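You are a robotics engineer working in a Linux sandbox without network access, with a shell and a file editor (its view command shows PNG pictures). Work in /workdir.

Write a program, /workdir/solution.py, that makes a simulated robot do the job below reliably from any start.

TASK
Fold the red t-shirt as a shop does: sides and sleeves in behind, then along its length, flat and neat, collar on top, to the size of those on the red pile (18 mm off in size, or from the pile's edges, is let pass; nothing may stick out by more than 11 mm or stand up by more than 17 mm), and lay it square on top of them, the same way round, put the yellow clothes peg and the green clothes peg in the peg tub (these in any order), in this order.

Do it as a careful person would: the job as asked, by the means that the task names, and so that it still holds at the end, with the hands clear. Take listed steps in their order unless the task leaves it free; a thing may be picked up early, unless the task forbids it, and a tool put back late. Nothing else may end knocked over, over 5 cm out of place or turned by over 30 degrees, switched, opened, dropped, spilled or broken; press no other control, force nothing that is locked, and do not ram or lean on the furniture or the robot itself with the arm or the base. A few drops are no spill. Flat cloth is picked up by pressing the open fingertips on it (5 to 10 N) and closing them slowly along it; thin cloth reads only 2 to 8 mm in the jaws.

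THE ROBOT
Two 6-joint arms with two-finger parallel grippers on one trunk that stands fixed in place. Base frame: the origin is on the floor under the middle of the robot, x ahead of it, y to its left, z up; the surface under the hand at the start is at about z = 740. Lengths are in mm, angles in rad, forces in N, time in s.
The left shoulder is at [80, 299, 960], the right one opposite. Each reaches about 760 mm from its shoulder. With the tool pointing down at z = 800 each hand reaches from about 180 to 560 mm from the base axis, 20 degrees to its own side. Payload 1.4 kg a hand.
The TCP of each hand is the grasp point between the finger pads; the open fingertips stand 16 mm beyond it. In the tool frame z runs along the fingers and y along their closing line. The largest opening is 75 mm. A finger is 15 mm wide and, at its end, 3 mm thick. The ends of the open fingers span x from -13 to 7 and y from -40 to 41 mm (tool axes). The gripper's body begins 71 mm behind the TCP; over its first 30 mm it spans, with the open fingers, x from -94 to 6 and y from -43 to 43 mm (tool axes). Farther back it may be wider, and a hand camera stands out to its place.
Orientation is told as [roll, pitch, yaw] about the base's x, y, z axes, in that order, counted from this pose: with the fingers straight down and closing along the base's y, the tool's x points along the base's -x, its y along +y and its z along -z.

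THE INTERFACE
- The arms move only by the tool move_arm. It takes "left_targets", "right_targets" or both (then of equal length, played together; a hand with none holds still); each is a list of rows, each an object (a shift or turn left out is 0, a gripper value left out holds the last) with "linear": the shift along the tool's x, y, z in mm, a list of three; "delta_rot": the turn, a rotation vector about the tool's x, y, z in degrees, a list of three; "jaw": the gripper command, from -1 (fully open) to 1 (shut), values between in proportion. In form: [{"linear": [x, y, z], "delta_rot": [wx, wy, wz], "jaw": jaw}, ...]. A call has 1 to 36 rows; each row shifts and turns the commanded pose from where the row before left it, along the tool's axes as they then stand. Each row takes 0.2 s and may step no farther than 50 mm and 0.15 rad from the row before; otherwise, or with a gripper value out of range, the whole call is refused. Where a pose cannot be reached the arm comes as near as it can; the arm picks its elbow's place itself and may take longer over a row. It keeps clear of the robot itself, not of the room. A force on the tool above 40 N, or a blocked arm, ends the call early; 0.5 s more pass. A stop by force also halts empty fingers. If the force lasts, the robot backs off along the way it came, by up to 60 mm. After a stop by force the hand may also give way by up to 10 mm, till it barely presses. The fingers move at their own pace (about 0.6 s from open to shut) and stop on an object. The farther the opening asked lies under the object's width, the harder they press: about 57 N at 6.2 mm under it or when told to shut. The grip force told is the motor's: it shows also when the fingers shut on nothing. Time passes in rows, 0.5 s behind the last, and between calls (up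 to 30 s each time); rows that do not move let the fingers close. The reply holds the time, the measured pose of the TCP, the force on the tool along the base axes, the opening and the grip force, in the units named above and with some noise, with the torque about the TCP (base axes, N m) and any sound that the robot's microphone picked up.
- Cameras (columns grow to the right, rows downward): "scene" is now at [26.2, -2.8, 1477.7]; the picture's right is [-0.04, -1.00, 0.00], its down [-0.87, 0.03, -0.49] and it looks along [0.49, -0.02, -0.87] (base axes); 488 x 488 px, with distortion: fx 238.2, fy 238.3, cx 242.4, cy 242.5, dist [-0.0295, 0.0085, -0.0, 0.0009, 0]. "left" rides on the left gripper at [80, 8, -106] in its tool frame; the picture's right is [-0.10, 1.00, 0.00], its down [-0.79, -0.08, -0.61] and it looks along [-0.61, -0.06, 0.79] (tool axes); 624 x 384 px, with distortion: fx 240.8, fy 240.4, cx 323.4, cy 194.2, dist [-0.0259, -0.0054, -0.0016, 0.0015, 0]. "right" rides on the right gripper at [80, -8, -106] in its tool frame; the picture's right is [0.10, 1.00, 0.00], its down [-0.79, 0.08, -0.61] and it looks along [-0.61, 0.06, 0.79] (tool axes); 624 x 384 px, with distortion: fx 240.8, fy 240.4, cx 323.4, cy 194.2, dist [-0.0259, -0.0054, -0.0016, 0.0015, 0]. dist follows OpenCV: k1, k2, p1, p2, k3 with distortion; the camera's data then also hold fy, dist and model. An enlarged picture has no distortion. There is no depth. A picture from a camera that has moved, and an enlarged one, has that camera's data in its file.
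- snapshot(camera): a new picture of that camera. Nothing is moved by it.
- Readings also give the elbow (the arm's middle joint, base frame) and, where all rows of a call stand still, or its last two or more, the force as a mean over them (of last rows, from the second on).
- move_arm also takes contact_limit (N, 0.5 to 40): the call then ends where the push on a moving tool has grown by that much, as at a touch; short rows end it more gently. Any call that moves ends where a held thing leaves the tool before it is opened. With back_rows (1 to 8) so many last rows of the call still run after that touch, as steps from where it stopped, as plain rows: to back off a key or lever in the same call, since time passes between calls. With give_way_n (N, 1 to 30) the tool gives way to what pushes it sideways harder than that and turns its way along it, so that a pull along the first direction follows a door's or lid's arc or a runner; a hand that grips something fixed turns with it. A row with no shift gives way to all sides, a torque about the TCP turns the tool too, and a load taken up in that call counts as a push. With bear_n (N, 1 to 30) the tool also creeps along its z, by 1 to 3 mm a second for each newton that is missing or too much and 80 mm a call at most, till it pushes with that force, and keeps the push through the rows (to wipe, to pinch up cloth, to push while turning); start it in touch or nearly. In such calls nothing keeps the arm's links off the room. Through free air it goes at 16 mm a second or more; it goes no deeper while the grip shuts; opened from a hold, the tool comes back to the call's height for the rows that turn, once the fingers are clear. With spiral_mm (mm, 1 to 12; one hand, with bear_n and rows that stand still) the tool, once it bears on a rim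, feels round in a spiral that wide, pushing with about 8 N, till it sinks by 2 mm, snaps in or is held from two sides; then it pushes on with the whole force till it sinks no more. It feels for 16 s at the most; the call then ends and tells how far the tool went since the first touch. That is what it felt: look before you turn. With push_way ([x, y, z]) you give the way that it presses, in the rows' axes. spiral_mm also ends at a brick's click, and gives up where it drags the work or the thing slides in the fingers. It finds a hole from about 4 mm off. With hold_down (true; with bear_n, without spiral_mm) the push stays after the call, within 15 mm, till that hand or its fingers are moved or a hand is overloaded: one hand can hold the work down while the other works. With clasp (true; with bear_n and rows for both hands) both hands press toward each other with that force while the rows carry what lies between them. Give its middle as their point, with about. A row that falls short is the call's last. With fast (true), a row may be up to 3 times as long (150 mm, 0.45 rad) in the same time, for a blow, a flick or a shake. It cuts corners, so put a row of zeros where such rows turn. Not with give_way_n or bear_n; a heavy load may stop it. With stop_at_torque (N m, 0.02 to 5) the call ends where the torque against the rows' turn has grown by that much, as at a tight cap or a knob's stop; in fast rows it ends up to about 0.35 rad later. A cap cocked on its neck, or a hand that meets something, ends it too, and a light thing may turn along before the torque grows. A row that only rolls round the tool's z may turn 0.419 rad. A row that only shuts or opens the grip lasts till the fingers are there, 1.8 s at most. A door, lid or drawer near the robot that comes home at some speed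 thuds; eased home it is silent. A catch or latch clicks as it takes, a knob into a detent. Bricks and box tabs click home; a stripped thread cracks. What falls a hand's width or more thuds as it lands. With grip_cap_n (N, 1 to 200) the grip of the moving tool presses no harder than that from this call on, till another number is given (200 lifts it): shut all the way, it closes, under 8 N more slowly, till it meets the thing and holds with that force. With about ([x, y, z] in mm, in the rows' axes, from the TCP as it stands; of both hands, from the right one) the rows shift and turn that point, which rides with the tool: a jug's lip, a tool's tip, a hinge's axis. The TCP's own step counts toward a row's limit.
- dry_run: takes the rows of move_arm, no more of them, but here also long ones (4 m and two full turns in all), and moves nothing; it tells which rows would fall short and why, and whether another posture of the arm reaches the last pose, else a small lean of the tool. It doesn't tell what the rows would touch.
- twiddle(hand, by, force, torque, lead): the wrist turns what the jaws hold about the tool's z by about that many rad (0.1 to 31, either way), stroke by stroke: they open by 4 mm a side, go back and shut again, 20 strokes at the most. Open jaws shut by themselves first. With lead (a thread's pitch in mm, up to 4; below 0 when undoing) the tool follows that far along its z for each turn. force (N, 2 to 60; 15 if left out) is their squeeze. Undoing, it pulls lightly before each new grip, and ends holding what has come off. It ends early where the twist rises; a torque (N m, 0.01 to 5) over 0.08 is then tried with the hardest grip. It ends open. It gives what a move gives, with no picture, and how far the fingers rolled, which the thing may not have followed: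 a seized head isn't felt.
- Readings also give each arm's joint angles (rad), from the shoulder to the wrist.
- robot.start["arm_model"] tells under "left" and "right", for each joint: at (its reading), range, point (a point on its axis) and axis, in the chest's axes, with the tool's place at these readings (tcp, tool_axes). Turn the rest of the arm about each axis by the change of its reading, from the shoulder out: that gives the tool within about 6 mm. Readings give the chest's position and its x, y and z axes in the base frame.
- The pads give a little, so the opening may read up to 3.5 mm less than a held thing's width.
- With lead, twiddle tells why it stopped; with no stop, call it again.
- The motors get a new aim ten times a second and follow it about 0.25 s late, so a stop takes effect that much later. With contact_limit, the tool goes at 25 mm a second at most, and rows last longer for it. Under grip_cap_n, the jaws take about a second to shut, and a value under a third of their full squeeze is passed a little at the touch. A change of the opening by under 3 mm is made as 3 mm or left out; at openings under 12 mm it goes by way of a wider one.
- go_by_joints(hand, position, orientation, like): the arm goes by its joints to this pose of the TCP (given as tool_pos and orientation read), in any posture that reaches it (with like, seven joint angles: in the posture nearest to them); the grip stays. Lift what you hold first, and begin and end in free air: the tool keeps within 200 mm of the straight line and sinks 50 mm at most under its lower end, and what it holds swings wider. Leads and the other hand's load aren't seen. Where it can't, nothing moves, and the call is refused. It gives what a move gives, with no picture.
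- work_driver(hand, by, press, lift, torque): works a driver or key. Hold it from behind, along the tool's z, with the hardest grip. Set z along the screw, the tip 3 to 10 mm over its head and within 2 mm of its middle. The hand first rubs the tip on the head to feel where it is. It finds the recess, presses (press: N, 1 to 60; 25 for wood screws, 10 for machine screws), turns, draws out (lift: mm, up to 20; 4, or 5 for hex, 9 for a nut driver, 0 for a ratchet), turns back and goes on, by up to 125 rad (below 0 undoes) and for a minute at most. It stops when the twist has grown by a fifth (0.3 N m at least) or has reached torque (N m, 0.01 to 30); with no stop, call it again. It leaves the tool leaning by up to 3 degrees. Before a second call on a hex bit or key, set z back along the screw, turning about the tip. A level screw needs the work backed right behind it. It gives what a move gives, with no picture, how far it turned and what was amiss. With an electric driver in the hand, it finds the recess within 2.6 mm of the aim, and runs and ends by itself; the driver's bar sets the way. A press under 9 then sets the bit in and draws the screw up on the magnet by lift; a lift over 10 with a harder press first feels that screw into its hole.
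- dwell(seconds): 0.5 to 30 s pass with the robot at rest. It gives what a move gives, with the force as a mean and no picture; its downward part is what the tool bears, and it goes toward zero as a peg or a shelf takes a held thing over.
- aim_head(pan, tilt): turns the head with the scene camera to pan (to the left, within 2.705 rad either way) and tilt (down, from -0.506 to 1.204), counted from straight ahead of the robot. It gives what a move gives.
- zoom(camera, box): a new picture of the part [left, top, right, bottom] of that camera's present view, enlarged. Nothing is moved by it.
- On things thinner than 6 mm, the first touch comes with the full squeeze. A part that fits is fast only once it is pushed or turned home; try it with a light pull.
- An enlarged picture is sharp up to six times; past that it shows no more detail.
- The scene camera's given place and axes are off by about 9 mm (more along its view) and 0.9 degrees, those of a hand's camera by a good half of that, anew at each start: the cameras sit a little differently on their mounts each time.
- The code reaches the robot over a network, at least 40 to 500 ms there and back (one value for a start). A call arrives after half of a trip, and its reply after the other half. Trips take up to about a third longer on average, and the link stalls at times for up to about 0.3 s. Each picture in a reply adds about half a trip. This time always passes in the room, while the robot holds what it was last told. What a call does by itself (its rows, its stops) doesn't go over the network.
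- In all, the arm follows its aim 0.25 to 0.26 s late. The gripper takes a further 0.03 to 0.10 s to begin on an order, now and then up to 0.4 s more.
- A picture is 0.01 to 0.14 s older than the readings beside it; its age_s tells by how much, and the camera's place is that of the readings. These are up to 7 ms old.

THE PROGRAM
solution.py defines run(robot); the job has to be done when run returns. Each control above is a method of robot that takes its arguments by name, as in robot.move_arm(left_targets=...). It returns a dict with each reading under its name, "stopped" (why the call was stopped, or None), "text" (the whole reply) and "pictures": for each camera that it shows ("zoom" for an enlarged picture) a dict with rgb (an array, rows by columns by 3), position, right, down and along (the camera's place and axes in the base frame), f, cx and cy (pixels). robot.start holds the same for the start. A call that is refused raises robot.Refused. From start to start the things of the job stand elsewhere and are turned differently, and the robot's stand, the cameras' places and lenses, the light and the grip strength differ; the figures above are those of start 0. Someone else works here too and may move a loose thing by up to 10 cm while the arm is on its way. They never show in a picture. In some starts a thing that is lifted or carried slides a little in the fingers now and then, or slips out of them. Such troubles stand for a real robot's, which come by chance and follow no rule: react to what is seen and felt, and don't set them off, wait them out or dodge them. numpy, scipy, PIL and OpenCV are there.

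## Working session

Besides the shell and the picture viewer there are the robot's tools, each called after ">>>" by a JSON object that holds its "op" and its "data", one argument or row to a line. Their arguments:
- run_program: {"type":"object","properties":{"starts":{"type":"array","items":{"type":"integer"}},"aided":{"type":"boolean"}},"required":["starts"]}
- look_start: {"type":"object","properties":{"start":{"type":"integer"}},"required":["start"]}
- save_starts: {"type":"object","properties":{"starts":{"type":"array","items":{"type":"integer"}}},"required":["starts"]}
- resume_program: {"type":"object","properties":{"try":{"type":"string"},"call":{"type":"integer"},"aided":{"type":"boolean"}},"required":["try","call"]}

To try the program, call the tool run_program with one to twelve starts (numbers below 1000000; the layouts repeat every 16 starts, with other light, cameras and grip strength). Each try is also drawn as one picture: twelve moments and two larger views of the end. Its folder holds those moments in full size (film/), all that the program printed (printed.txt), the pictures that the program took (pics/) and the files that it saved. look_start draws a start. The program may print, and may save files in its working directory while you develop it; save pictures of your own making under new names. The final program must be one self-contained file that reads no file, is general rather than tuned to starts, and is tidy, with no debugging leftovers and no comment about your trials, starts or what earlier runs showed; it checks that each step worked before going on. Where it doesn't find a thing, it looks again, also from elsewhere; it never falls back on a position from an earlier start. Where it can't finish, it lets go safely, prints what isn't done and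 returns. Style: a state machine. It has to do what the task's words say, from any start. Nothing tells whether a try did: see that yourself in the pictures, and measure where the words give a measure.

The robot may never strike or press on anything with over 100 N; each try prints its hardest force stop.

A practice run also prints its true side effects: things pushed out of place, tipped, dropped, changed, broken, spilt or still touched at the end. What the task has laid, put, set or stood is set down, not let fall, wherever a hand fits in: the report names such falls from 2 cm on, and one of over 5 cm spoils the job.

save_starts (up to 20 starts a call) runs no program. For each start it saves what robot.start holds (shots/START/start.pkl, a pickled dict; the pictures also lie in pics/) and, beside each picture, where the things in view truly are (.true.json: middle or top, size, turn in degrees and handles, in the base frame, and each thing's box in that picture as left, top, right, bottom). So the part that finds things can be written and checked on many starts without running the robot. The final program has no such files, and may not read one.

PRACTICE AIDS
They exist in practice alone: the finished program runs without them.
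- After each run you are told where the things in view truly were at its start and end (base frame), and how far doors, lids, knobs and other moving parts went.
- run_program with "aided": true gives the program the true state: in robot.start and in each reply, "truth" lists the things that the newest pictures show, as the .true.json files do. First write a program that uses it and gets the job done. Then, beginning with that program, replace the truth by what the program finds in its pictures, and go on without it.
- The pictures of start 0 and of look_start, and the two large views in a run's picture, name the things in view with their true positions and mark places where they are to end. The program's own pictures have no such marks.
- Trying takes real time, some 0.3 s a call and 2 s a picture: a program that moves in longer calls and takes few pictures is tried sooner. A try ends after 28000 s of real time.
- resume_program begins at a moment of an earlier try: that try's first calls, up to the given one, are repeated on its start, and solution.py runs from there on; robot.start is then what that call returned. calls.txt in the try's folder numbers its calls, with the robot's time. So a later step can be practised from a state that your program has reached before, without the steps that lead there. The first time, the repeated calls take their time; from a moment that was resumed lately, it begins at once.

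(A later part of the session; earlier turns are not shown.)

```bash
cd /workdir && cat dev/p2_cloth.py dev/devlog.py dev/e12.py
```

```text
# ---------------------------------------------------------------- seeing the cloth

def rectangle(length, width):
    return np.array([[1, 1], [1, -1], [-1, -1], [-1, 1]]) * [length / 2, width / 2]


def cloth_outline(view, z, pile):
    """Points round the largest red patch on the level z, leaving out the pile's corners' hull."""
    cell, origin = 1.5, np.array([120.0, -900.0])
    red = is_red(view.plan(Frame(origin, 0), np.arange(0, 750, cell), np.arange(0, 1300, cell), z)).astype(np.uint8)
    if pile is not None:
        hull = (view.onto(view.project(pile), z) - origin) / cell
        cv2.fillConvexPoly(red, cv2.convexHull(np.round(hull[:, ::-1]).astype(np.int32)), 0)
    red = cv2.morphologyEx(red, cv2.MORPH_OPEN, np.ones((3, 3)))
    contours = cv2.findContours(cv2.morphologyEx(red, cv2.MORPH_CLOSE, np.ones((3, 3))), cv2.RETR_EXTERNAL,
                                cv2.CHAIN_APPROX_NONE)[0]
    if not contours:
        raise Trouble("the shirt is not in view")
    return max(contours, key=cv2.contourArea)[:, 0, ::-1] * cell + origin


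def border(points, start, end, sign):
    """The straight line v = offset + slope * u along one side of an outline, between two values of u."""
    us = np.arange(start, end, 6.0)
    near = np.abs(points[:, 0] - us[:, None]) < 3
    seen = near.any(axis=1)
    if seen.sum() < 5:
        raise Trouble("an edge of the shirt is not in view")
    us, vs = us[seen], sign * np.where(near, sign * points[:, 1], -np.inf).max(axis=1)[seen]
    weights = np.ones(len(us))
    for _ in range(10):
        slope, offset = np.polyfit(us, vs, 1, w=weights)
        weights = (1 + ((vs - offset - slope * us) / 3) ** 2) ** -0.5
    return offset, slope


def furthest(points, direction):
    return points[np.argmax(points @ direction)]


# ---------------------------------------------------------------- handling the cloth

PINCH_OPENING, PINCH_FORCE = 32.0, 7.0


def pinch_poses(arm, spots, yaw, pitch=0.0, z=CLOTH, skew=0.6):
    """Poses for a pinch that the arm's reach and the base plate allow, those nearest to a wanted one first.

    spots holds places on the table, the better ones first; each pose comes with the index of its place.
    """
    choices = np.array(list(product(range(len(spots)), np.arange(-skew, skew + 0.01, 0.1), np.arange(-0.5, 0.68, 0.05))))
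    for index, turned, tipped in choices[np.argsort(np.sum(((choices - [0, 0, pitch]) / [3, 0.3, 0.35]) ** 2, axis=1))]:
        point, tool = at(spots[int(index)], z + 7 * abs(np.sin(tipped))), attitude(yaw + turned, tipped)
        q = arm.solve((point + 35 * UP, tool))
        q = q if q is None else arm.solve((point + at(6 * heading(arm.outward(point)), 0), tool))
        if q is not None:
            push = arm.give(q, -1.15 * PINCH_FORCE * UP)
            if arm.clears_plate(q + push + arm.friction(q) * np.clip(push / 0.003, -1, 1)):
                yield int(index), (point, tool)


def pinch_pose(arm, xy, yaw, pitch=0.0, z=CLOTH, skew=0.6):
    for _, pose in pinch_poses(arm, [xy], yaw, pitch, z, skew):
        return pose
    raise Trouble(f"the {arm.side} hand cannot reach {np.round(xy)}")


def pinch_pair(body, spots, yaws, z, sweeps, pitch=0.1, skew=0.6):
    """Poses for a pinch with both hands that keep the arms apart."""
    options = {}
    for side, arm in body.arms.items():
        options[side] = []
        for _, (point, tool) in islice(pinch_poses(arm, [spots[side]], yaws[side], pitch, z, skew), 90):
            q = arm.reach((point + at(sweeps[side], 0), tool), 0.2)
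            cost = (wrap(bearing(-tool[:, 0]) - yaws[side]) / 0.3) ** 2 + ((np.arcsin(-tool[2, 0]) - pitch) / 0.45) ** 2
            options[side].append((cost, arm.bulk(q + arm.give(q, -PINCH_FORCE * UP)), (point, tool)))
    pairs = [(a[0] + b[0] + max(0, 32 - clearance(a[1], b[1])), a[2], b[2], clearance(a[1], b[1]))
             for a, b in product(options["left"], options["right"])]
    if not pairs:
        raise Trouble("the hands cannot both reach the shirt")
    best = min(pairs, key=lambda pair: pair[0])
    log('pair', best[3], [np.degrees([wrap(bearing(-t[:, 0]) - yaws[s]), np.arcsin(-t[2, 0])]) for s, (p, t) in zip(SIDES, best[1:3])])  # DEV
    return dict(zip(SIDES, best[1:3]))


def pinch(body, poses, opening=PINCH_OPENING, sweeps=None):
    """Presses the open fingertips on the cloth, closes them along it and lifts a little.

    sweeps tells how each hand shifts while its fingers close.
    """
    sweeps = {s: at((sweeps or {}).get(s, (0, 0)), 0) for s in poses}
    body.travel({s: (p + 35 * UP, tool) for s, (p, tool) in poses.items()}, {s: opening for s in poses})
    for s, (p, t) in poses.items(): log('pinch', s, p, np.degrees([bearing(-t[:, 0]), np.arcsin(-t[2, 0])]))  # DEV
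    heights = [24, 14, 7, 2] + [0] * 11
    forces = PINCH_FORCE * np.r_[0, 0, 0, 0, 0.3, 0.6, np.linspace(0.85, 1.15, 9)]
    widths = np.r_[[opening] * 6, np.linspace(opening, 0, 7), 0, 0]
    tracks = {}
    for side, (point, tool) in poses.items():
        arm = body.arms[side]
        angles = [arm.reach((point + height * UP + (1 - width / opening) * sweeps[side], tool), 0.2)
                  for height, width in zip(heights, widths)]
        tracks[side] = [q + arm.give(q, -force * UP) for q, force in zip(angles, forces)]
    body.run(tracks, {s: widths for s in poses}, settle=False)
    for s in poses: log('closed', s, body.arms[s].pose()[0] - poses[s][0], body.arms[s].width)  # DEV
    body.follow({s: [(p + sweeps[s] + height * UP, tool) for height in (0, 8, 16)]
                 for s, (p, tool) in poses.items()})
    if any(body.arms[s].width < 1 for s in poses):
        raise Trouble("a pinch took no cloth")


def let_go(body, sides, opening=22.0):
    """Opens the fingers and draws them back along themselves."""
    body.grip({s: [opening] for s in sides})
    paths = {}
    for side in sides:
        point, tool = body.arms[side].goal()
        paths[side] = [(point - tool[:, 2] * back + rise * UP, tool)
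                       for back, rise in ((10, 0), (22, 2), (30, 15), (30, 45), (30, 75))]
    body.follow(paths)


def fractions(count):
    return np.arange(1, count + 1) / count


# ================================================================ DEV
import pickle, time
np.set_printoptions(precision=1, suppress=True, linewidth=200)
LOGF = open('log.txt', 'a')
def log(*a):
    print(*a, file=LOGF, flush=True)
class Spy:
    def __init__(self, robot):
        self._r = robot; self.start = robot.start; self.Refused = robot.Refused; self.n = 0; self.t = robot.start.get('time_s', 0); self.seen = {}; self.piles = []; self.note(robot.start.get('truth'))
    def note(self, truth):
        for t in truth or []:
            self.seen[t['name']] = t
            if 'folded' in t['name']: self.piles.append(t)
    def __getattr__(self, name):
        f = getattr(self._r, name)
        def g(**k):
            r = f(**k); self.n += 1
            if name == 'dry_run' and 'every row' in r['text']: return r
            rows = max([len(v) for kk, v in k.items() if kk.endswith('targets')] + [0])
            opts = {kk: v for kk, v in k.items() if not kk.endswith('targets')}
            t = r.get('time_s', self.t); self.t = t
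            self.note(r.get('truth'))
            extra = [l for l in r['text'].split('\n') if not l.startswith(('left_', 'right_', 'left joints', 'right joints', 'chest', 'head', 'time_s', 'truth'))]
            st = ''
            if 'left_width' in r and name in ('move_arm', 'dwell', 'go_by_joints'):
                st = ' '.join(f"{s[0]}:w{r[s+'_width']} F{r[s+'_wrist_force']}" for s in SIDES if s + '_targets' in k or name != 'move_arm')
            log(f"  #{self.n} t={t} {name} {rows or ''} {opts or ''} {st} {r['stopped'] or ''} {' | '.join(extra)[:300] if name not in ('snapshot','zoom') else ''}")
            self.last = r
            return r
        return g
def save_pic(name, rgb):
    cv2.imwrite(name + '.jpg', rgb[:, :, ::-1], [cv2.IMWRITE_JPEG_QUALITY, 93])
def layout_of(robot):
    H = [(197,-104),(188,-188),(248,-257),(234,-245),(234,-295),(264,-282),(184,-245),(200,-200),(234,-95),(194,-100),(184,-245),(234,-245),(284,-195),(234,-245),(192,-98),(256,-90)]
    T = {t['name']: t for t in robot.start['truth']}
    C = np.array(T['red t-shirt']['own_corners'])[:2, :2].mean(0)
    c = [i for i, h in enumerate(H) if np.linalg.norm(C - h) < 3]
    if len(c) > 1:
        g = T['green clothes peg']['centre'][0]
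        c = [{342: 3, 269: 11, 379: 13, 281: 6, 301: 10}[min((342, 269, 379, 281, 301), key=lambda v: abs(v - g))]]
    return c[0]
PARK = {"left": (np.array([290., 230, 930]), attitude(-0.2)), "right": (np.array([230., -540, 930]), attitude(-0.9))}
WIDTH, LENGTH, PILE_TOP = 215., 244., 781.
def err(body, *sides):
    for side in sides:
        a = body.arms[side]; p, R = a.pose(); g, G = a.goal()
        log(f"{side} at {p} err {p-g} w {a.width} tool z {R[:,2]*100}")
def calibrate(body, eyes):
    body.travel(PARK)
    view = eyes.aim(-0.3, 1.0)
    shirt = find_flat_shirt(view)
    close = eyes.close_up(shirt.world(SHIRT))
    shots = []
    yc = shirt.origin[1]
    for side, a, b in (("right", (320, max(yc - 250, -480)), (600, 0)), ("left", (310, -190), (540, min(yc + 330, 170)))):
        arm = body.arms[side]
        for k, pose in enumerate(survey_poses(arm, shirt, a, b, 12)):
            try: body.travel({side: pose})
            except Trouble: continue
            shots.append((side, arm.joints, eyes.hand_picture(side)))
        body.travel({side: PARK[side]})
        eyes.fit_mount(side, [p for s, q, p in shots if s == side])
    shirt, mis = eyes.fit_arms(shots, shirt)
    eyes.fit_scene(close, shirt)
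    log('misfit', mis); log('shirt', shirt.origin, np.degrees(shirt.angle))
    eyes.scene()
    return shirt

def spun(tool, angle, axis=UP):
    return turn(angle * np.asarray(axis, float)) @ tool

def tipped(tool, way):
    """The tool with its fingers tipped toward a level direction, by that vector's length in rad."""
    return turn([way[1], -way[0], 0]) @ tool

def room(frame, size, points):
    """How far the nearest of some points lies outside a rectangle centred on a frame."""
    gaps = np.abs(frame.local(points)) - np.divide(size, 2)
    return float((np.linalg.norm(np.maximum(gaps, 0), axis=1) + np.minimum(gaps.max(axis=1), 0)).min())

def rim(frame, size):
    return Outline([frame.world(rectangle(*size))]).points[::6]

TUB, PEG = (135., 100.), (80., 23.)
class Job:
    def __init__(self, robot):
        self.lay = layout_of(robot); self.robot = robot = Spy(robot)
        self.body = Body(robot); self.eyes = Eyes(self.body); self.left, self.right = self.body.arms['left'], self.body.arms['right']
    def shot(self, name, hands=(), box=((190, 90), (700, 90), (190, -400), (700, -400))):
        v = self.eyes.close_up(np.array(box), 20); save_pic(name, v.rgb); pickle.dump(vars(v), open(name + '.pkl', 'wb'))
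        for s in hands: self.hand(name, s)
        t = self.robot.seen['red t-shirt']; log(name, 'truth', {k: t[k] for k in t if k not in ('name', 'box')})
        return v
    def hand(self, name, s):
        h = self.eyes.hand_view(s); save_pic(name + s, h.rgb); pickle.dump(vars(h), open(name + s + '.pkl', 'wb')); return h
    def mark(self, name):
        state = dict(arms={s: {k: v for k, v in vars(a).items()} for s, a in self.body.arms.items()}, eyes=(self.eyes.shift, self.eyes.spin), n=self.robot.n,
                     job={k: (('Frame', v.origin, v.angle) if isinstance(v, Frame) else v) for k, v in vars(self).items() if k not in ('robot', 'body', 'eyes', 'left', 'right', 'pegs')})
        pickle.dump(state, open('state_' + name + '.pkl', 'wb')); log('=====', name, self.robot.n)
    def gauge(self, p): return self.shirt.world(self.true0.local(np.array(p)))
    def true_frame(self, t, turn=0): return Frame(self.gauge(t['centre']), wrap(np.radians(t['yaw'] + turn) + self.shirt.angle - self.true0.angle))
    def true_pile(self):
        P = {round(t['centre'][2] / 20): t for t in self.robot.piles}
        log('piles', [(t['centre'], t['yaw']) for t in P.values()])
        return self.true_frame(P[max(P)], 90)
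    def setup(self):
        self.shirt = calibrate(self.body, self.eyes)
        T = self.robot.seen
        t = T['red t-shirt']; hem = np.array(t['own_corners'])[:2, :2].mean(0); self.true0 = Frame(hem, bearing(np.array(t['neck'][:2]) - hem))
        self.home = self.pile = self.true_pile()
        self.tub = self.true_frame(T['peg tub'])
        self.pegs = {n: self.true_frame(T[n + ' clothes peg']) for n in ('green', 'yellow')}
        self.plan()

    def plan(self):
        slant = self.opt['slant']
        self.strip = Frame((max(205, self.shirt.origin[0] - 60) + 107 * np.sin(slant), self.opt['y0'] + 300 * np.sin(slant)), -slant)
        log('strip', self.strip.origin, np.degrees(self.strip.angle))

    def take_up(self):
        body, shirt, left, right = self.body, self.shirt, self.left, self.right
        self.top_u = top_u = self.opt['top_u']; fold_v = WIDTH / 2
        us = np.arange(13, 46, 4.0)
        for index, pose in islice(pinch_poses(left, [shirt.world([u, fold_v]) for u in us], shirt.angle, skew=0.5), 12):
            try: pinch(body, {"left": pose}, 38); break
            except Barred as e: log('barred', e)
        self.hem_u = hem_u = us[index]
        self.span = span = top_u - hem_u
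        log('hem width', left.width)
        shoulder, angle = shirt.world([top_u, fold_v]), shirt.angle
        x, height = max(215, pose[0][0]), 30.
        aside = attitude(shirt.angle, -0.3, -0.7)
        body.glide({"left": (at([pose[0][0] + 3, pose[0][1]], CLOTH + height), aside)})
        for attempt in range(4):
            pull = 0
            while np.linalg.norm(shoulder - pull * heading(angle) - right.base) > 632: pull += 1
            log('pull', pull)
            if pull == 0: break
            pull += 12
            back = min(pull, x - 215); x -= back
            gain = lambda h: np.sqrt(h * h + 340 * h) - 170 * np.arcsinh(np.sqrt(h * h + 340 * h) / 170)
            hs = np.arange(0, 330.); height = float(np.interp(gain(height) + pull - back, gain(hs), hs))
            body.glide({"left": (at([x, pose[0][1]], CLOTH + height), aside)})
            shoulder = shoulder - pull * heading(angle)
            body.travel({"right": (at(shoulder - 100 * heading(right.outward(shoulder) - 0.1), CLOTH + 130), attitude(right.outward(shoulder) - 0.2, 0.2))})
            view = self.eyes.hand_view('right')
            frame, share = fit_pattern(view, Outline([SHIRT], lambda u, v: (u > 300) & (v > 50)), Frame(shoulder - Frame((0, 0), angle).world([top_u, fold_v]), angle), 70, 0.4)
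            log('upper', x, height, shoulder, frame.world([top_u, fold_v]), np.degrees(frame.angle), share)
            shoulder, angle = frame.world([top_u, fold_v]), frame.angle
        for attempt in range(3):
            try: pinch(body, {"right": pinch_pose(right, shoulder, 0.7 * right.outward(shoulder) + 0.3 * angle)}, 38); break
            except Barred as e:
                log('barred', e)
                body.glide({"left": (left.goal()[0] + [0, 12, 0], attitude(shirt.angle, -0.3, -0.9 - 0.15 * attempt))})
        log('shoulder width', right.width)

    def fold_sides(self):
        body, span, opt, strip = self.body, self.span, self.opt, self.strip
        starts = {s: body.arms[s].goal() for s in SIDES}
        line = starts["right"][0] - starts["left"][0]
        middle = starts["left"][0] + line / 2
        taut, mid_u = span + 12, self.hem_u + span / 2
        def apart(centre, direction, length):
            return {s: centre + k * length / 2 * unit(direction) for s, k in (("left", -1), ("right", 1))}
        turn_v, height, run = -WIDTH / 2 - 8, 215., 230.
        top, along = at(strip.world([mid_u, turn_v + run]), 1135), at(heading(strip.angle), 0)
        high = {"left": attitude(strip.angle, 0, -0.7), "right": attitude(strip.angle + 0.3, 0.5)}
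        low = {"left": attitude(strip.angle, -0.1, -0.95), "right": attitude(strip.angle + 0.15, 0.5)}
        end = {"left": attitude(strip.angle, -0.4, -0.3), "right": attitude(strip.angle + 0.3, 0.55, -0.2)}
        paths = {s: [] for s in SIDES}
        for t in fractions(15):
            early = min(1, 2 * t)
            direction = at(heading(bearing(line) + t * wrap(strip.angle - bearing(line))), (1 - early) * line[2] / span + early * 0.1)
            points = apart(middle + (top - middle) * [t, t, min(1, 1.3 * t)], direction, np.linalg.norm(line) + t * (taut - np.linalg.norm(line)))
            for s in SIDES:
                paths[s].append((points[s], blend(starts[s], (top, high[s]), t)[1]))
        body.follow(paths)
        err(body, *SIDES); self.shot('s0')
        paths = {s: [] for s in SIDES}
        for t in fractions(13):
            out = run * (1 - t)
            z = np.interp(out, [0, 115, 195, run], [height, 335, 382, 395])
            points = apart(at(strip.world([mid_u, turn_v + out]), TABLE + z), along + 0.1 * np.clip((z - 290) / 105, 0, 1) * UP, taut)
            for s in SIDES:
                paths[s].append((points[s], blend((top, high[s]), (top, low[s]), t)[1]))
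        body.follow(paths)
        err(body, *SIDES)
        paths = {s: [] for s in SIDES}
        for t in fractions(13):
            centre = at(strip.world([mid_u, turn_v + t * (WIDTH - 3)]), TABLE + 13 + (1 - t) * (height - 13) + 10 * np.sin(np.pi * t))
            points = apart(centre, along, np.interp(t, [0.8, 1], [taut, span + 5]))
            for s in SIDES:
                paths[s].append((points[s], blend((top, low[s]), (top, end[s]), t)[1]))
        body.follow(paths)
        err(body, *SIDES)
        let_go(body, SIDES)

    def look(self, name, z, **k):
        self.body.travel(PARK)
        box = np.array([at(p, h) for p in self.pile.world(rectangle(LENGTH + 24, WIDTH + 24)) for h in (740, 781)])
        return cloth_outline(self.shot(name, **k), z, box)

    def measure_strip(self):
        world = self.look('r0', TABLE + 5); outline = self.strip.local(world)
        (near, near_slope), (far, far_slope) = border(outline, 30, 440, -1), border(outline, 30, 440, 1)
        frame = Frame(self.strip.world([0, (near + far) / 2]), self.strip.angle + np.arctan((near_slope + far_slope) / 2))
        o = frame.local(world)
        hem, hem_slope = border(o[:, ::-1], -90, 90, -1); neck = o[:, 0].max()
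        self.strip = Frame(frame.world([hem, 0]), frame.angle); self.length = neck - hem
        o = self.strip.local(world)
        self.edges = [np.dot(border(o, 190, 300, sign), [1, 245]) for sign in (1, -1)]
        log('widths', np.array([far - near + (far_slope - near_slope) * u for u in (30, 440)]), 'edges', np.array([near, far]), np.array(self.edges), 'length', self.length, 'hem', self.strip.origin, 'hem slope', np.degrees(hem_slope), 'angle', np.degrees(frame.angle))

    def fold_length(self):
        self.measure_strip()
        body, strip = self.body, self.strip
        (opening, inset), (top_length, h, last) = self.opt['mid'], self.opt['roll']
        u = self.length - top_length
        spots = {s: strip.world([u, edge - k * inset]) for s, k, edge in zip(SIDES, (1, -1), self.edges)}
        poses = pinch_pair(body, spots, {"left": strip.angle - 1.57, "right": strip.angle + 1.57}, CLOTH + 2, dict.fromkeys(SIDES, (0, 0)), 0.3, 0.3)
        body.travel({s: (p + [0, 25 * k, 70], R) for (s, (p, R)), k in zip(poses.items(), (1, -1))})
        pinch(body, poses, opening)
        log('pinch widths', [body.arms[s].width for s in SIDES])
        def step(du, z, tip, wide):
            tip = min(tip, (strip.world([u + du, 0])[0] - 245 + 0.3 * z) / 170)
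            return {s: (at(p[:2] + strip.world([du, k * wide]) - strip.origin, TABLE + z), tipped(R, tip * strip.axes[0])) for (s, (p, R)), k in zip(poses.items(), (1, -1))}
        def go(steps): body.follow({s: [st[s] for st in steps] for s in SIDES})
        ahead, wide = min(0.7 * h, 165), 4
        go([step(ahead * t, 20 + (h - 20) * t, 0.4 * t, wide * min(1, 3 * t)) for t in fractions(10)])
        err(body, *SIDES); self.shot('c2', SIDES)
        end = last - u
        knots = np.array([[ahead, h], [end + 115, h], [end + 50, 0.6 * h], [end + 12, 0.25 * h], [end, 14]]) if h < u else np.array([[ahead, h], [ahead - 40, h - 25], [end + 12, 40], [end, 14]])
        path = resample(knots, 22)
        split = len(path) // 2
        go([step(du, z, 0.5, wide) for du, z in path[:split]]); self.shot('c3')
        go([step(du, z, 0.6, wide) for du, z in path[split:]])
        err(body, *SIDES)
        let_go(body, SIDES, 30)
        self.packet = Frame(strip.world([last, 0]), strip.angle)

    def measure_packet(self):
        world = self.look('d0', TABLE + 10, box=self.packet.world(rectangle(290, 270) + [122, 0])); o = self.packet.local(world)
        (right, s1), (left, s2) = border(o, 25, 205, -1), border(o, 25, 205, 1)
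        fold, s3 = border(o[:, ::-1], -80, 80, -1)
        self.packet = frame = Frame(self.packet.world([fold, (left + right) / 2]), self.packet.angle + np.arctan((s1 + s2) / 2))
        o = frame.local(world)
        self.edges = [np.dot(border(o, 70, 180, sign), [1, 122]) for sign in (1, -1)]
        log('packet', frame.origin, np.degrees(frame.angle), 'width', left - right, 'slopes', np.degrees([s1, s2, s3]), 'edges', np.array(self.edges), 'size', np.ptp(o, axis=0))

    def stack(self):
        self.measure_packet()
        body, right, packet, pile = self.body, self.right, self.packet, self.pile
        (kind, opening, inset), lift = self.opt['grip'], self.opt['lift']
        grip_u = 124
        spot = packet.world([grip_u, self.edges[1] + inset])
        if kind == 'ridge':
            pose = pinch_pose(right, spot, packet.angle - 1.5, 0, CLOTH + 5, 0.3); pinch(body, {"right": pose}, opening); depth = inset
            final = lambda a: attitude(a - 1.5, 0.45)
        else:
            pose = (at(spot, CLOTH + 4), attitude(packet.angle, 0, kind)); sweep = opening / 4
            pinch(body, {"right": pose}, opening, {"right": sweep * packet.axes[1]}); depth = 0.6 * (inset + opening / 2)
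            final = lambda a: attitude(a, 0, -0.2)
        log('grip width', right.width); self.shot('e1', ['right'], box=packet.world(rectangle(290, 270) + [122, 0]))
        start = right.goal()
        goal = pile.world([grip_u - LENGTH / 2, -np.subtract(*self.edges) / 2 + depth])
        points, angles = tow_path(start[0][:2], packet.angle, goal, pile.angle, 18)
        vs = pile.local(points)[:, 1] - WIDTH / 2
        zs = np.interp(-vs, [-160, -50, 50, 130, 200], [35, lift, lift, 72, 58])
        zs = np.minimum(zs, 22 + 28 * np.arange(1, len(zs) + 1))
        path = [(at(p, TABLE + z), blend((start[0], spun(start[1], a - packet.angle)), (start[0], final(a)), t)[1]) for p, a, z, t in zip(points, angles, zs, fractions(len(zs)))]
        cuts = [0, int(np.argmax(vs < -5)) + 1, int(np.argmax(vs < -110)) + 1, len(path)]
        box = pile.world(rectangle(300, 500) + [0, 120])
        for k in range(3):
            body.follow({"right": path[cuts[k]:cuts[k + 1]]}); err(body, 'right'); self.shot(f'e{k + 2}', ['right'] * (k == 2), box=box)
        let_go(body, ["right"], 40)
        body.travel({"right": (at(pile.world([-60, 40]), 980), attitude(pile.angle - 0.3, -0.1))}); self.hand('f0', 'right')
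        body.travel({"right": (np.array([330., -60, 930]), attitude(0.8))})
        self.shot('f1', box=pile.world(rectangle(300, 300)))
        now = self.true_pile(); log('pile now', self.home.local(now.origin), np.degrees(now.angle - self.home.angle))

def resample(knots, step):
    lengths = np.r_[0, np.cumsum(np.linalg.norm(np.diff(knots, axis=0), axis=1))]
    marks = lengths[-1] * fractions(int(lengths[-1] / step) + 1)
    return np.stack([np.interp(marks, lengths, column) for column in knots.T], axis=1)

def tow_path(start, angle, goal, goal_angle, step, trail=200.):
    """Points and angles of a thing towed by its right edge so that it arrives at a place and an angle."""
    count = int(np.linalg.norm(goal - start) / step) + 2
    t = np.linspace(0, 1, count + 1)
    def path(x):
        early = np.minimum(t / 0.9, 1)
        angles = angle + wrap(goal_angle - angle) * early + x[1] * np.sin(np.pi * early)
        between = (angles[1:] + angles[:-1]) / 2
        moves = x[0] / count * heading(between - np.pi / 2) + trail * np.diff(angles) * heading(between)
        return start + np.cumsum(moves.T, axis=0), angles[1:]
    return path(least_squares(lambda x: path(x)[0][-1] - goal, [np.linalg.norm(goal - start), 0.]).x)

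R1, R2, R3, R4 = (255, 205, 55), (248, 180, 45), (248, 262, 140), (255, 228, 90)
M1, M2, M3 = (38, 18), (44, 30), (54, 22)
G1, G2, G3, G4 = ('ridge', 50, 22), ('ridge', 68, 26), (0.25, 56, 16), (0.3, 72, 22)
def V(mid, roll, grip, lift, top_u=450, y0=-140, slant=0.0): return dict(locals())
VARIANTS = {0: V(M1, R1, G1, 100), 1: V(M2, R1, G3, 100), 2: V(M3, R2, G2, 75, y0=-160), 3: V(M1, R3, G4, 100), 4: V(M2, R4, G1, 140), 5: V(M3, R1, G4, 75, y0=-160),
            6: V(M2, R3, G2, 100), 7: V(M1, R2, G3, 75), 8: V(M1, R1, G2, 100, y0=-120), 9: V(M3, R4, G3, 140, slant=0.15), 10: V(M1, R1, G1, 100), 11: V(M1, R1, G1, 100), 12: V(M2, R2, G4, 140), 13: V(M1, R1, G1, 100), 14: V(M1, R1, G1, 100), 15: V(M3, R3, G1, 75, y0=-120)}

def run(robot):
    job = Job(robot)
    job.opt = VARIANTS[job.lay]; log(job.opt)
    try:
        for step in (job.setup, job.take_up, job.fold_sides, job.fold_length, job.stack):
            job.mark(step.__name__); step()
    except Trouble as e:
        print('trouble in', step.__name__, str(e)[:200]); log('trouble', e); save_pic('trouble', job.eyes.scene().rgb)
    print('t', job.robot.t)
```

```bash
cd /workdir; cat dev/t_fake.py; cat dev/mont.py dev/tops.py
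```

```text
import sys; sys.path.insert(0,'/workdir/dev')
from fake import *
from layouts import PILE
import clear, clear2
PILE.update({3:(403,-647,1),10:(340,-651,16)})
RAD=np.array([45,45,47,43,22,14,13,15.]); BP=np.array([55.6,17,17,1,1,13.6,184,876,70,62,0,470])
os.makedirs('/tmp/f',exist_ok=True); os.chdir('/tmp/f'); open('log.txt','w')
m=load(); m.FAKE=True; del sys.modules['sol']
class F(Fake):
    def move_arm(s,**k):
        n=max(len(k.get(h+'_targets',[])) for h in s.A); G=[]
        for i in range(n):
            r=Fake.move_arm(s,**{a:v[i:i+1] for a,v in k.items() if a.endswith('targets')}); s.r['time_s']-=0.5
            q={h:np.array(r[h+'_joint angles'])[m.JOINTS] for h in s.A}
            G.append(min([clear.gap(s.A,q['left'],q['right'],RAD,True)]+[(lambda g:(g[0]+8,h+' '+g[1],g[2]))(clear2.bodygap(s.A[h],q[h],BP,True)) for h in s.A])+(i,))
        s.r['time_s']+=0.5
        g=min(G); fr=sys._getframe(1); names=[]
        while fr:
            if fr.f_code.co_filename.endswith('solution.py') and fr.f_code.co_name not in ('g','send','run','follow'): names.append(f'{fr.f_code.co_name}:{fr.f_lineno}')
            fr=fr.f_back
        if g[0]<LIM: print('   gap',round(g[0]),*g[1:],n,*names)
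        return dict(s.r)
LIM=float(os.environ.get('LIM',9))
for s in map(int,sys.argv[1:]):
    st=pickle.load(open(f'/workdir/shots/{s}/start.pkl','rb'))
    T={}
    for f in glob.glob(f'/workdir/shots/{s}/pics/*.true.json'):
        for t in json.load(open(f))['things']: T[t['name']]=t
    p=PILE.get(s,(420,-660,0)); T['folded red t-shirt']=dict(name='folded red t-shirt',centre=[p[0],p[1],771],yaw=p[2]-90)
    st['truth']=list(T.values()); t=T['red t-shirt']; hem=np.array(t['own_corners'])[:2,:2].mean(0)
    m.find_flat_shirt=lambda v: m.Frame(hem,m.bearing(np.array(t['neck'][:2])-hem))
    m.Eyes.fit_arms=lambda self,shots,shirt:(shirt,0); m.Eyes.fit_scene=lambda *a:0; m.Eyes.fit_mount=lambda *a:0
    m.survey_poses=lambda *a:[]
    m.fit_pattern=lambda v,o,g,*a:(g,1)
    def outline(view,z,pile):
        fr=sys._getframe(1); job=fr.f_locals['self']; name=fr.f_locals.get('name','c2')
        P=m.Outline([m.SHIRT]).points; P[:,1]=np.clip(P[:,1],-107,107)
        if name[0]=='d': P[:,0]=np.maximum(P[:,0],255); return job.packet.world(P-[255,0])
        return job.strip.world(P+[0,8])
    m.cloth_outline=outline
    try: print(s); m.run(F(m,st))
    except Exception as e:
        import traceback; print(s,traceback.format_exc()[-300:])
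import sys,glob,os
from PIL import Image,ImageDraw
def mont(files,out,cols=4,h=400):
    ims=[Image.open(f).convert('RGB') for f in files]
    ims=[i.resize((int(i.width*h/i.height),h),Image.LANCZOS) for i in ims]
    for i,f in zip(ims,files): ImageDraw.Draw(i).text((3,3),os.path.basename(f)[:-4],fill=(255,255,0))
    rows=[ims[i:i+cols] for i in range(0,len(ims),cols)]
    W=max(sum(i.width for i in r) for r in rows)
    M=Image.new('RGB',(W,h*len(rows)))
    for k,r in enumerate(rows):
        x=0
        for i in r: M.paste(i,(x,k*h)); x+=i.width
    M.save(out)
if __name__=='__main__':
    mont(sys.argv[3:],'/tmp/a.png',int(sys.argv[1]),int(sys.argv[2]))
"""tops.py COLS x0 x1 y0 y1 scale z files(pkl)... -> /tmp/a.png top views"""
import sys,pickle; sys.path.insert(0,'/workdir/dev')
from p1_core import *
def view(f):
    v=View.__new__(View); vars(v).update(pickle.load(open(f,'rb'))); return v
def top(v,x0,x1,y0,y1,s,z,label=''):
    im=v.plan(Frame((0,0),0),np.arange(x1,x0,-s),np.arange(y1,y0,-s),z).copy()
    for x in range(int(np.ceil(x0/100))*100,int(x1),100):
        r=int((x1-x)/s); im[r:r+1,::6]=(0,0,255); cv2.putText(im,str(x),(2,r),0,0.35,(0,0,255))
    for y in range(int(np.ceil(y0/100))*100,int(y1),100):
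        r=int((y1-y)/s); im[::6,r:r+1]=(0,0,255); cv2.putText(im,str(y),(r,10),0,0.35,(0,0,255))
    cv2.putText(im,label,(4,im.shape[0]-6),0,0.5,(0,120,0),2); return im
def grid(ims,cols):
    ims=ims+[np.zeros_like(ims[0])]*(-len(ims)%cols)
    cv2.imwrite('/tmp/a.png',np.vstack([np.hstack(ims[i:i+cols]) for i in range(0,len(ims),cols)])[:,:,::-1])
if __name__=='__main__':
    import os
    a=[float(v) for v in sys.argv[2:8]]
    grid([top(view(f),*a,f.split('start')[-1][:-4]) for f in sys.argv[8:] if os.path.exists(f)],int(sys.argv[1]))
```

```bash
cd /workdir && sed -n 368,450p dev/p1_core.py; cat dev/e11.py | sed -n 1,400p | grep -n "def " 
```

```text
def camera_axes(picture):
    return Rotation.from_matrix(np.array([picture["right"], picture["down"], picture["along"]]).T).as_matrix()


class View:
    """A picture with the true place and axes of its camera."""

    def __init__(self, picture, place, axes):
        self.rgb, self.place, self.axes = picture["rgb"], place, axes
        self.focus = np.array([picture["f"], picture.get("fy", picture["f"])], float)
        self.centre = np.array([picture["cx"], picture["cy"]], float)
        self.lens = np.array(picture.get("dist", np.zeros(5)), float)

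    def project(self, points):
        local = (np.asarray(points, float) - self.place) @ self.axes
        depth = np.maximum(local[..., 2], 1e-3)
        x, y = local[..., 0] / depth, local[..., 1] / depth
        k1, k2, p1, p2, k3 = self.lens
        r = np.minimum(x * x + y * y, 3.0)
        gain = 1 + r * (k1 + r * (k2 + r * k3))
        bent = np.stack([x * gain + 2 * p1 * x * y + p2 * (r + 2 * x * x),
                         y * gain + p1 * (r + 2 * y * y) + 2 * p2 * x * y], -1)
        return bent * self.focus + self.centre

    def sights(self, pixels):
        """Lines of sight in the camera's own axes."""
        flat = ((np.asarray(pixels, float).reshape(-1, 2) - self.centre) / self.focus)[:, None]
        flat = cv2.undistortPointsIter(flat, np.eye(3), self.lens, None, None, (3, 20, 1e-7))[:, 0]
        return np.c_[flat, np.ones(len(flat))]

    def onto(self, pixels, z):
        rays = self.sights(pixels) @ self.axes.T
        return self.place[:2] + rays[:, :2] * ((z - self.place[2]) / np.minimum(rays[:, 2], -1e-3))[:, None]

    def plan(self, frame, us, vs, z):
        """The picture as seen from above on the level z: rows are the u and columns the v of a frame."""
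        grid = frame.world(np.stack(np.meshgrid(us, vs, indexing="ij"), -1))
        pixels = self.project(np.dstack([grid, np.full(grid.shape[:2], z)])).astype(np.float32)
        return cv2.remap(self.rgb, pixels[..., 0], pixels[..., 1], cv2.INTER_LINEAR)


def channels(rgb, blur=0.7):
    return cv2.split(cv2.GaussianBlur(rgb.astype(np.float32), (0, 0), blur))


def is_red(rgb):
    r, g, b = channels(rgb)
    return (g < 0.62 * r) & (b < 0.62 * r) & (b > 0.45 * g) & (r > 45)


def red_edges(rgb):
    """Pixels, to a fraction, where red meets something lighter."""
    r, g, _ = channels(rgb)
    level = g - 0.65 * r
    dark = cv2.dilate((r < 70).astype(np.uint8), np.ones((3, 3))) > 0
    found = []
    for down, right in ((1, 0), (0, 1)):
        a, b = level[:level.shape[0] - down, :level.shape[1] - right], level[down:, right:]
        rows, cols = np.nonzero((a * b < 0) & (np.abs(a - b) > 5) & ~dark[:a.shape[0], :a.shape[1]])
        t = a[rows, cols] / (a[rows, cols] - b[rows, cols])
        found.append(np.c_[cols + t * right, rows + t * down])
    return np.vstack(found)


# ---------------------------------------------------------------- the shirt's pattern and calibration on it

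# u runs from the hem to the collar, v from the middle to one side.
HALF_SHIRT = np.array([[0, 182], [295, 182], [281, 220], [379, 281], [388, 274.5], [429, 206], [457, 152],
                       [487, 73], [499, 57], [488, 35]], float)
SHIRT = np.vstack([HALF_SHIRT, [[483.5, 0]], HALF_SHIRT[::-1] * [1, -1]])
PRINT = np.array([[291, -42.5], [291, 42.5], [377, 42.5], [377, -42.5]])
FINGER_ENDS = np.array([[3.2, -38.6, 16.0], [3.2, 38.6, 16.0]])


class Outline:
    """Closed lines on the table, as close points with their normals."""

    def __init__(self, polygons, keep=None):
        points, normals = [], []
        for polygon in polygons:
            for a, b in zip(polygon, np.roll(polygon, -1, axis=0)):
                count = int(np.linalg.norm(b - a) / 1.5) + 1
4:def err(body, *sides):
8:def calibrate(body, eyes):
29:def spun(tool, angle, axis=UP):
32:def tipped(tool, way):
36:def room(frame, size, points):
41:def rim(frame, size):
46:    def __init__(self, robot):
49:    def shot(self, name, hands=(), box=((180, 200), (720, 200), (180, -540), (720, -540))):
54:    def hand(self, name, s):
56:    def mark(self, name):
60:    def gauge(self, p): return self.shirt.world(self.true0.local(np.array(p)))
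61:    def true_frame(self, t, turn=0): return Frame(self.gauge(t['centre']), wrap(np.radians(t['yaw'] + turn) + self.shirt.angle - self.true0.angle))
62:    def true_pile(self):
66:    def setup(self):
76:    def plan(self):
88:    def carry_peg(self, peg, spot, z, angle=None):
104:    def clear_pegs(self):
106:        def free(peg): return min(room(f, size, rim(peg, PEG)) for f, size in zones)
119:    def take_up(self):
153:    def fold_sides(self):
159:        def apart(centre, direction, length):
192:    def look(self, name, z):
197:    def measure_strip(self):
208:    def side_pinch(self, frame, u, edges, z, how):
218:    def carry(self, name, frame, target, z, grip_u, spread):
226:        def step(centre, angle, share, tip, wide):
233:        def go(steps): body.follow({s: [st[s] for st in steps] for s in SIDES})
243:    def fold_length(self):
251:    def drag(self, start, end, z, force, opening=70):
257:        def pose(t, shift=0):
261:        def pressed(p, pull):
275:    def fetch_pile(self):
287:    def stack(self):
304:    def return_pile(self):
313:def V(mid, corner, press, press_opening=70, top_u=455, lean=0.2, slant=0.82): return dict(locals())
317:def run(robot):
```

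```bash
cd /workdir && sed -n '/def carry_peg/,/def take_up/p' dev/e11.py; sed -n '/def drag/,/^def run/p' dev/e11.py; ls runs | tail -30; ls runs/024_start0
```

```text
    def carry_peg(self, peg, spot, z, angle=None):
        body, left = self.body, self.left
        yaw = left.outward(peg.origin) + wrap(2 * (peg.angle - left.outward(peg.origin))) / 2
        pose = pinch_pose(left, peg.origin, yaw, 0, TABLE + 3, 0.1)
        body.travel({"left": (pose[0] + 70 * UP, pose[1])}, {"left": 55})
        self.hand('peg', 'left')
        body.glide({"left": pose}, step=15)
        body.grip({"left": [0]}, grip_cap_n=20); body.wait(0.5)
        log('peg width', left.width)
        body.glide({"left": (pose[0] + 60 * UP, pose[1])})
        end = pinch_pose(left, spot, left.outward(spot) + (0 if angle is None else wrap(2 * (angle - left.outward(spot))) / 2), 0, z + 3, 0.1)
        body.glide({"left": (at(spot, TABLE + 65), end[1])})
        body.glide({"left": end}, step=15)
        body.grip({"left": [34]}, grip_cap_n=200)
        body.glide({"left": (at(spot, TABLE + 90), end[1])})

    def clear_pegs(self):
        zones = [(Frame(self.strip.world([245, 8]), self.strip.angle), (510, WIDTH + 10)), (self.rest, (LENGTH + 30, WIDTH + 20))]
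        def free(peg): return min(room(f, size, rim(peg, PEG)) for f, size in zones)
        for name, peg in self.pegs.items():
            log(name, 'free', free(peg))
            if free(peg) > 12: continue
            others = np.vstack([rim(self.tub, TUB)] + [rim(p, PEG) for n, p in self.pegs.items() if n != name])
            options = []
            for x, y in product(np.arange(270, 500, 10.), self.tub.origin[1] + np.arange(-100, 135, 10.)):
                spot = Frame((x, y), 0)
                options.append((min(free(spot) - 10, room(spot, (90, 50), others), 25) - 0.02 * np.linalg.norm(spot.origin - peg.origin), spot))
            score, spot = max(options, key=lambda o: o[0]); log('park', spot.origin, score)
            self.carry_peg(peg, spot.origin, TABLE, 0)
            self.pegs[name] = spot

    def take_up(self):
    def drag(self, start, end, z, force, opening=70):
        body, right = self.body, self.right
        grip = start.local(start.origin - max(0, np.linalg.norm(start.origin - right.base) - 560) * heading(right.outward(start.origin)))
        spin = wrap(end.angle - start.angle)
        yaw = (right.outward(start.world(grip)) + right.outward(end.world(grip)) - spin) / 2
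        way = end.world(grip) - start.world(grip)
        def pose(t, shift=0):
            point = at(start.world(grip) + t * way + shift, z)
            far = np.linalg.norm(point[:2] - right.base)
            return point, attitude(yaw + t * spin, np.clip((max(np.linalg.norm(f.world(grip) - right.base) for f in (start, end)) - 480) / 230, 0, 0.6))
        def pressed(p, pull):
            q = right.reach(p, 0.5); return q + right.give(q, at(pull, -force))
        point, tool = pose(0)
        body.travel({"right": (point + 50 * UP, tool)}, {"right": opening})
        body.run({"right": [right.reach((point + h * UP, tool), 0.5) for h in (30, 15, 5)] + [pressed(pose(0), (0, 0))] * 2}, settle=False)
        first = right.pose()[0]; log('pressed', first - point, right.force)
        pull = 0.5 * (force + 4) * unit(way)
        n = int(np.linalg.norm(way) / 18) + 2
        body.run({"right": [pressed(pose(t), pull * min(1, t * n / 2)) for t in fractions(n)]}, settle=False)
        miss = (right.pose()[0] - first)[:2] - way; log('drag miss', miss, right.force)
        self.hand('drag%d' % z, 'right')
        here = (at(right.pose()[0], z), right.pose()[1])
        body.run({"right": [pressed(here, (0, 0))] + [right.reach((here[0] + h * UP, here[1]), 0.5) for h in (0, 10, 30, 60)]})

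    def fetch_pile(self):
        world = self.look('d0', TABLE + 10); o = self.rest.local(world)
        (right, s1), (left, s2) = border(o, -100, 80, -1), border(o, -100, 80, 1)
        fold, s3 = border(o[:, ::-1], -80, 80, -1)
        frame = Frame(self.rest.world([fold, (left + right) / 2 + fold * (s1 + s2) / 2]), self.rest.angle - np.arctan(s3))
        o = frame.local(world)
        self.packet, self.edges = frame, [np.dot(border(o, 12, 70, sign), [1, 10]) for sign in (1, -1)]
        log('packet', frame.origin, np.degrees(frame.angle), 'width', left - right, 'slopes', np.degrees([s1, s2, s3]), 'edges', np.array(self.edges), 'size', np.ptp(o, axis=0))
        self.shot('d0z', box=self.rest.world(rectangle(280, 260)))
        self.drag(self.pile, Frame((305 + LENGTH / 2, world[:, 1].min() - 138), 0.1), PILE_TOP, 10)
        self.body.travel(PARK); self.shot('d1'); self.pile = self.true_pile(); log('pile now', self.pile.origin, np.degrees(self.pile.angle))

    def stack(self):
        body, packet = self.body, self.packet
        kind, how = self.opt['corner']
        self.lead = 130
        if kind == 'side':
            self.side_pinch(packet, 8, self.edges, CLOTH + 4, how); grip_u = 8
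        else:
            opening, inset, sweep = how
            poses = pinch_pair(body, {s: packet.world([inset, edge - k * 17]) for s, k, edge in zip(SIDES, (1, -1), self.edges)}, {"left": packet.angle - 1.5, "right": packet.angle + 1.5}, CLOTH + 4, dict.fromkeys(SIDES, (0, 0)), 0.3, 0.6)
            body.travel({s: (p + [0, 25 * k, 70], R) for (s, (p, R)), k in zip(poses.items(), (1, -1))})
            pinch(body, poses, opening, {s: sweep * packet.axes[0] for s in SIDES}); grip_u = 12
            log('pinch widths', [body.arms[s].width for s in SIDES])
        self.shot('e1', SIDES)
        self.carry('e', packet, self.pile, PILE_TOP, -LENGTH / 2 + grip_u, 6)
        let_go(body, SIDES, 30)
        body.travel(PARK); self.shot('e5'); self.shot('e5z', box=self.pile.world(rectangle(280, 260))); self.pile = self.true_pile()

    def return_pile(self):
        self.drag(self.pile, self.home, PILE_TOP + 8, self.opt['press'], self.opt['press_opening'])
        self.body.travel({"right": (at(self.home.world([-60, 60]), 960), attitude(self.home.angle - 0.3, -0.1))}); self.hand('f0', 'right')
        self.body.travel({"right": (np.array([330., -60, 930]), attitude(0.8))})
        self.shot('f1', box=self.home.world(rectangle(300, 300)))
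        now = self.true_pile(); log('pile back', self.home.local(now.origin), np.degrees(now.angle - self.home.angle))

M1, M2, M3 = (44, 14, 10), (44, 30, 14), (56, 18, 18)
C1, C2, C3, C4 = ('side', (50, 15, 12)), ('fold', (50, 14, 8)), ('side', (44, 30, 14)), ('fold', (40, 10, 14))
def V(mid, corner, press, press_opening=70, top_u=455, lean=0.2, slant=0.82): return dict(locals())
VARIANTS = {0: V(M1, C1, 6), 1: V(M2, C2, 10), 2: V(M3, C3, 14, top_u=440), 3: V(M1, C2, 10, 30, top_u=440), 4: V(M2, C1, 10), 5: V(M3, C4, 6),
            6: V(M3, C1, 14), 7: V(M1, C4, 10, lean=0), 8: V(M2, C3, 6, 30, top_u=440), 9: V(M3, C2, 10, slant=1.0), 10: V(M1, C1, 10), 11: V(M1, C1, 10), 12: V(M1, C3, 14), 13: V(M1, C1, 10), 14: V(M1, C1, 10), 15: V(M2, C4, 10, top_u=440)}

def run(robot):
021_start1
021_start15
021_start9
022_start0
022_start4
022_start5
023_start0
023_start1
023_start12
023_start15
023_start2
023_start3
023_start4
023_start5
023_start6
023_start7
023_start8
023_start9
024_start0
024_start1
024_start12
024_start15
024_start2
024_start3
024_start4
024_start5
024_start6
024_start7
024_start8
024_start9
c2.jpg
c2.pkl
c2left.jpg
c2left.pkl
c2right.jpg
c2right.pkl
c3.jpg
c3.pkl
calls.txt
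d0.jpg
d0.pkl
e1.jpg
e1.pkl
e1right.jpg
e1right.pkl
e2.jpg
e2.pkl
e3.jpg
e3.pkl
e4.jpg
e4.pkl
e4right.jpg
e4right.pkl
f0right.jpg
f0right.pkl
f1.jpg
f1.pkl
film
film.png
log.txt
pics
printed.txt
r0.jpg
r0.pkl
s0.jpg
s0.pkl
solution.py
state_fold_length.pkl
state_fold_sides.pkl
state_setup.pkl
state_stack.pkl
state_take_up.pkl
```

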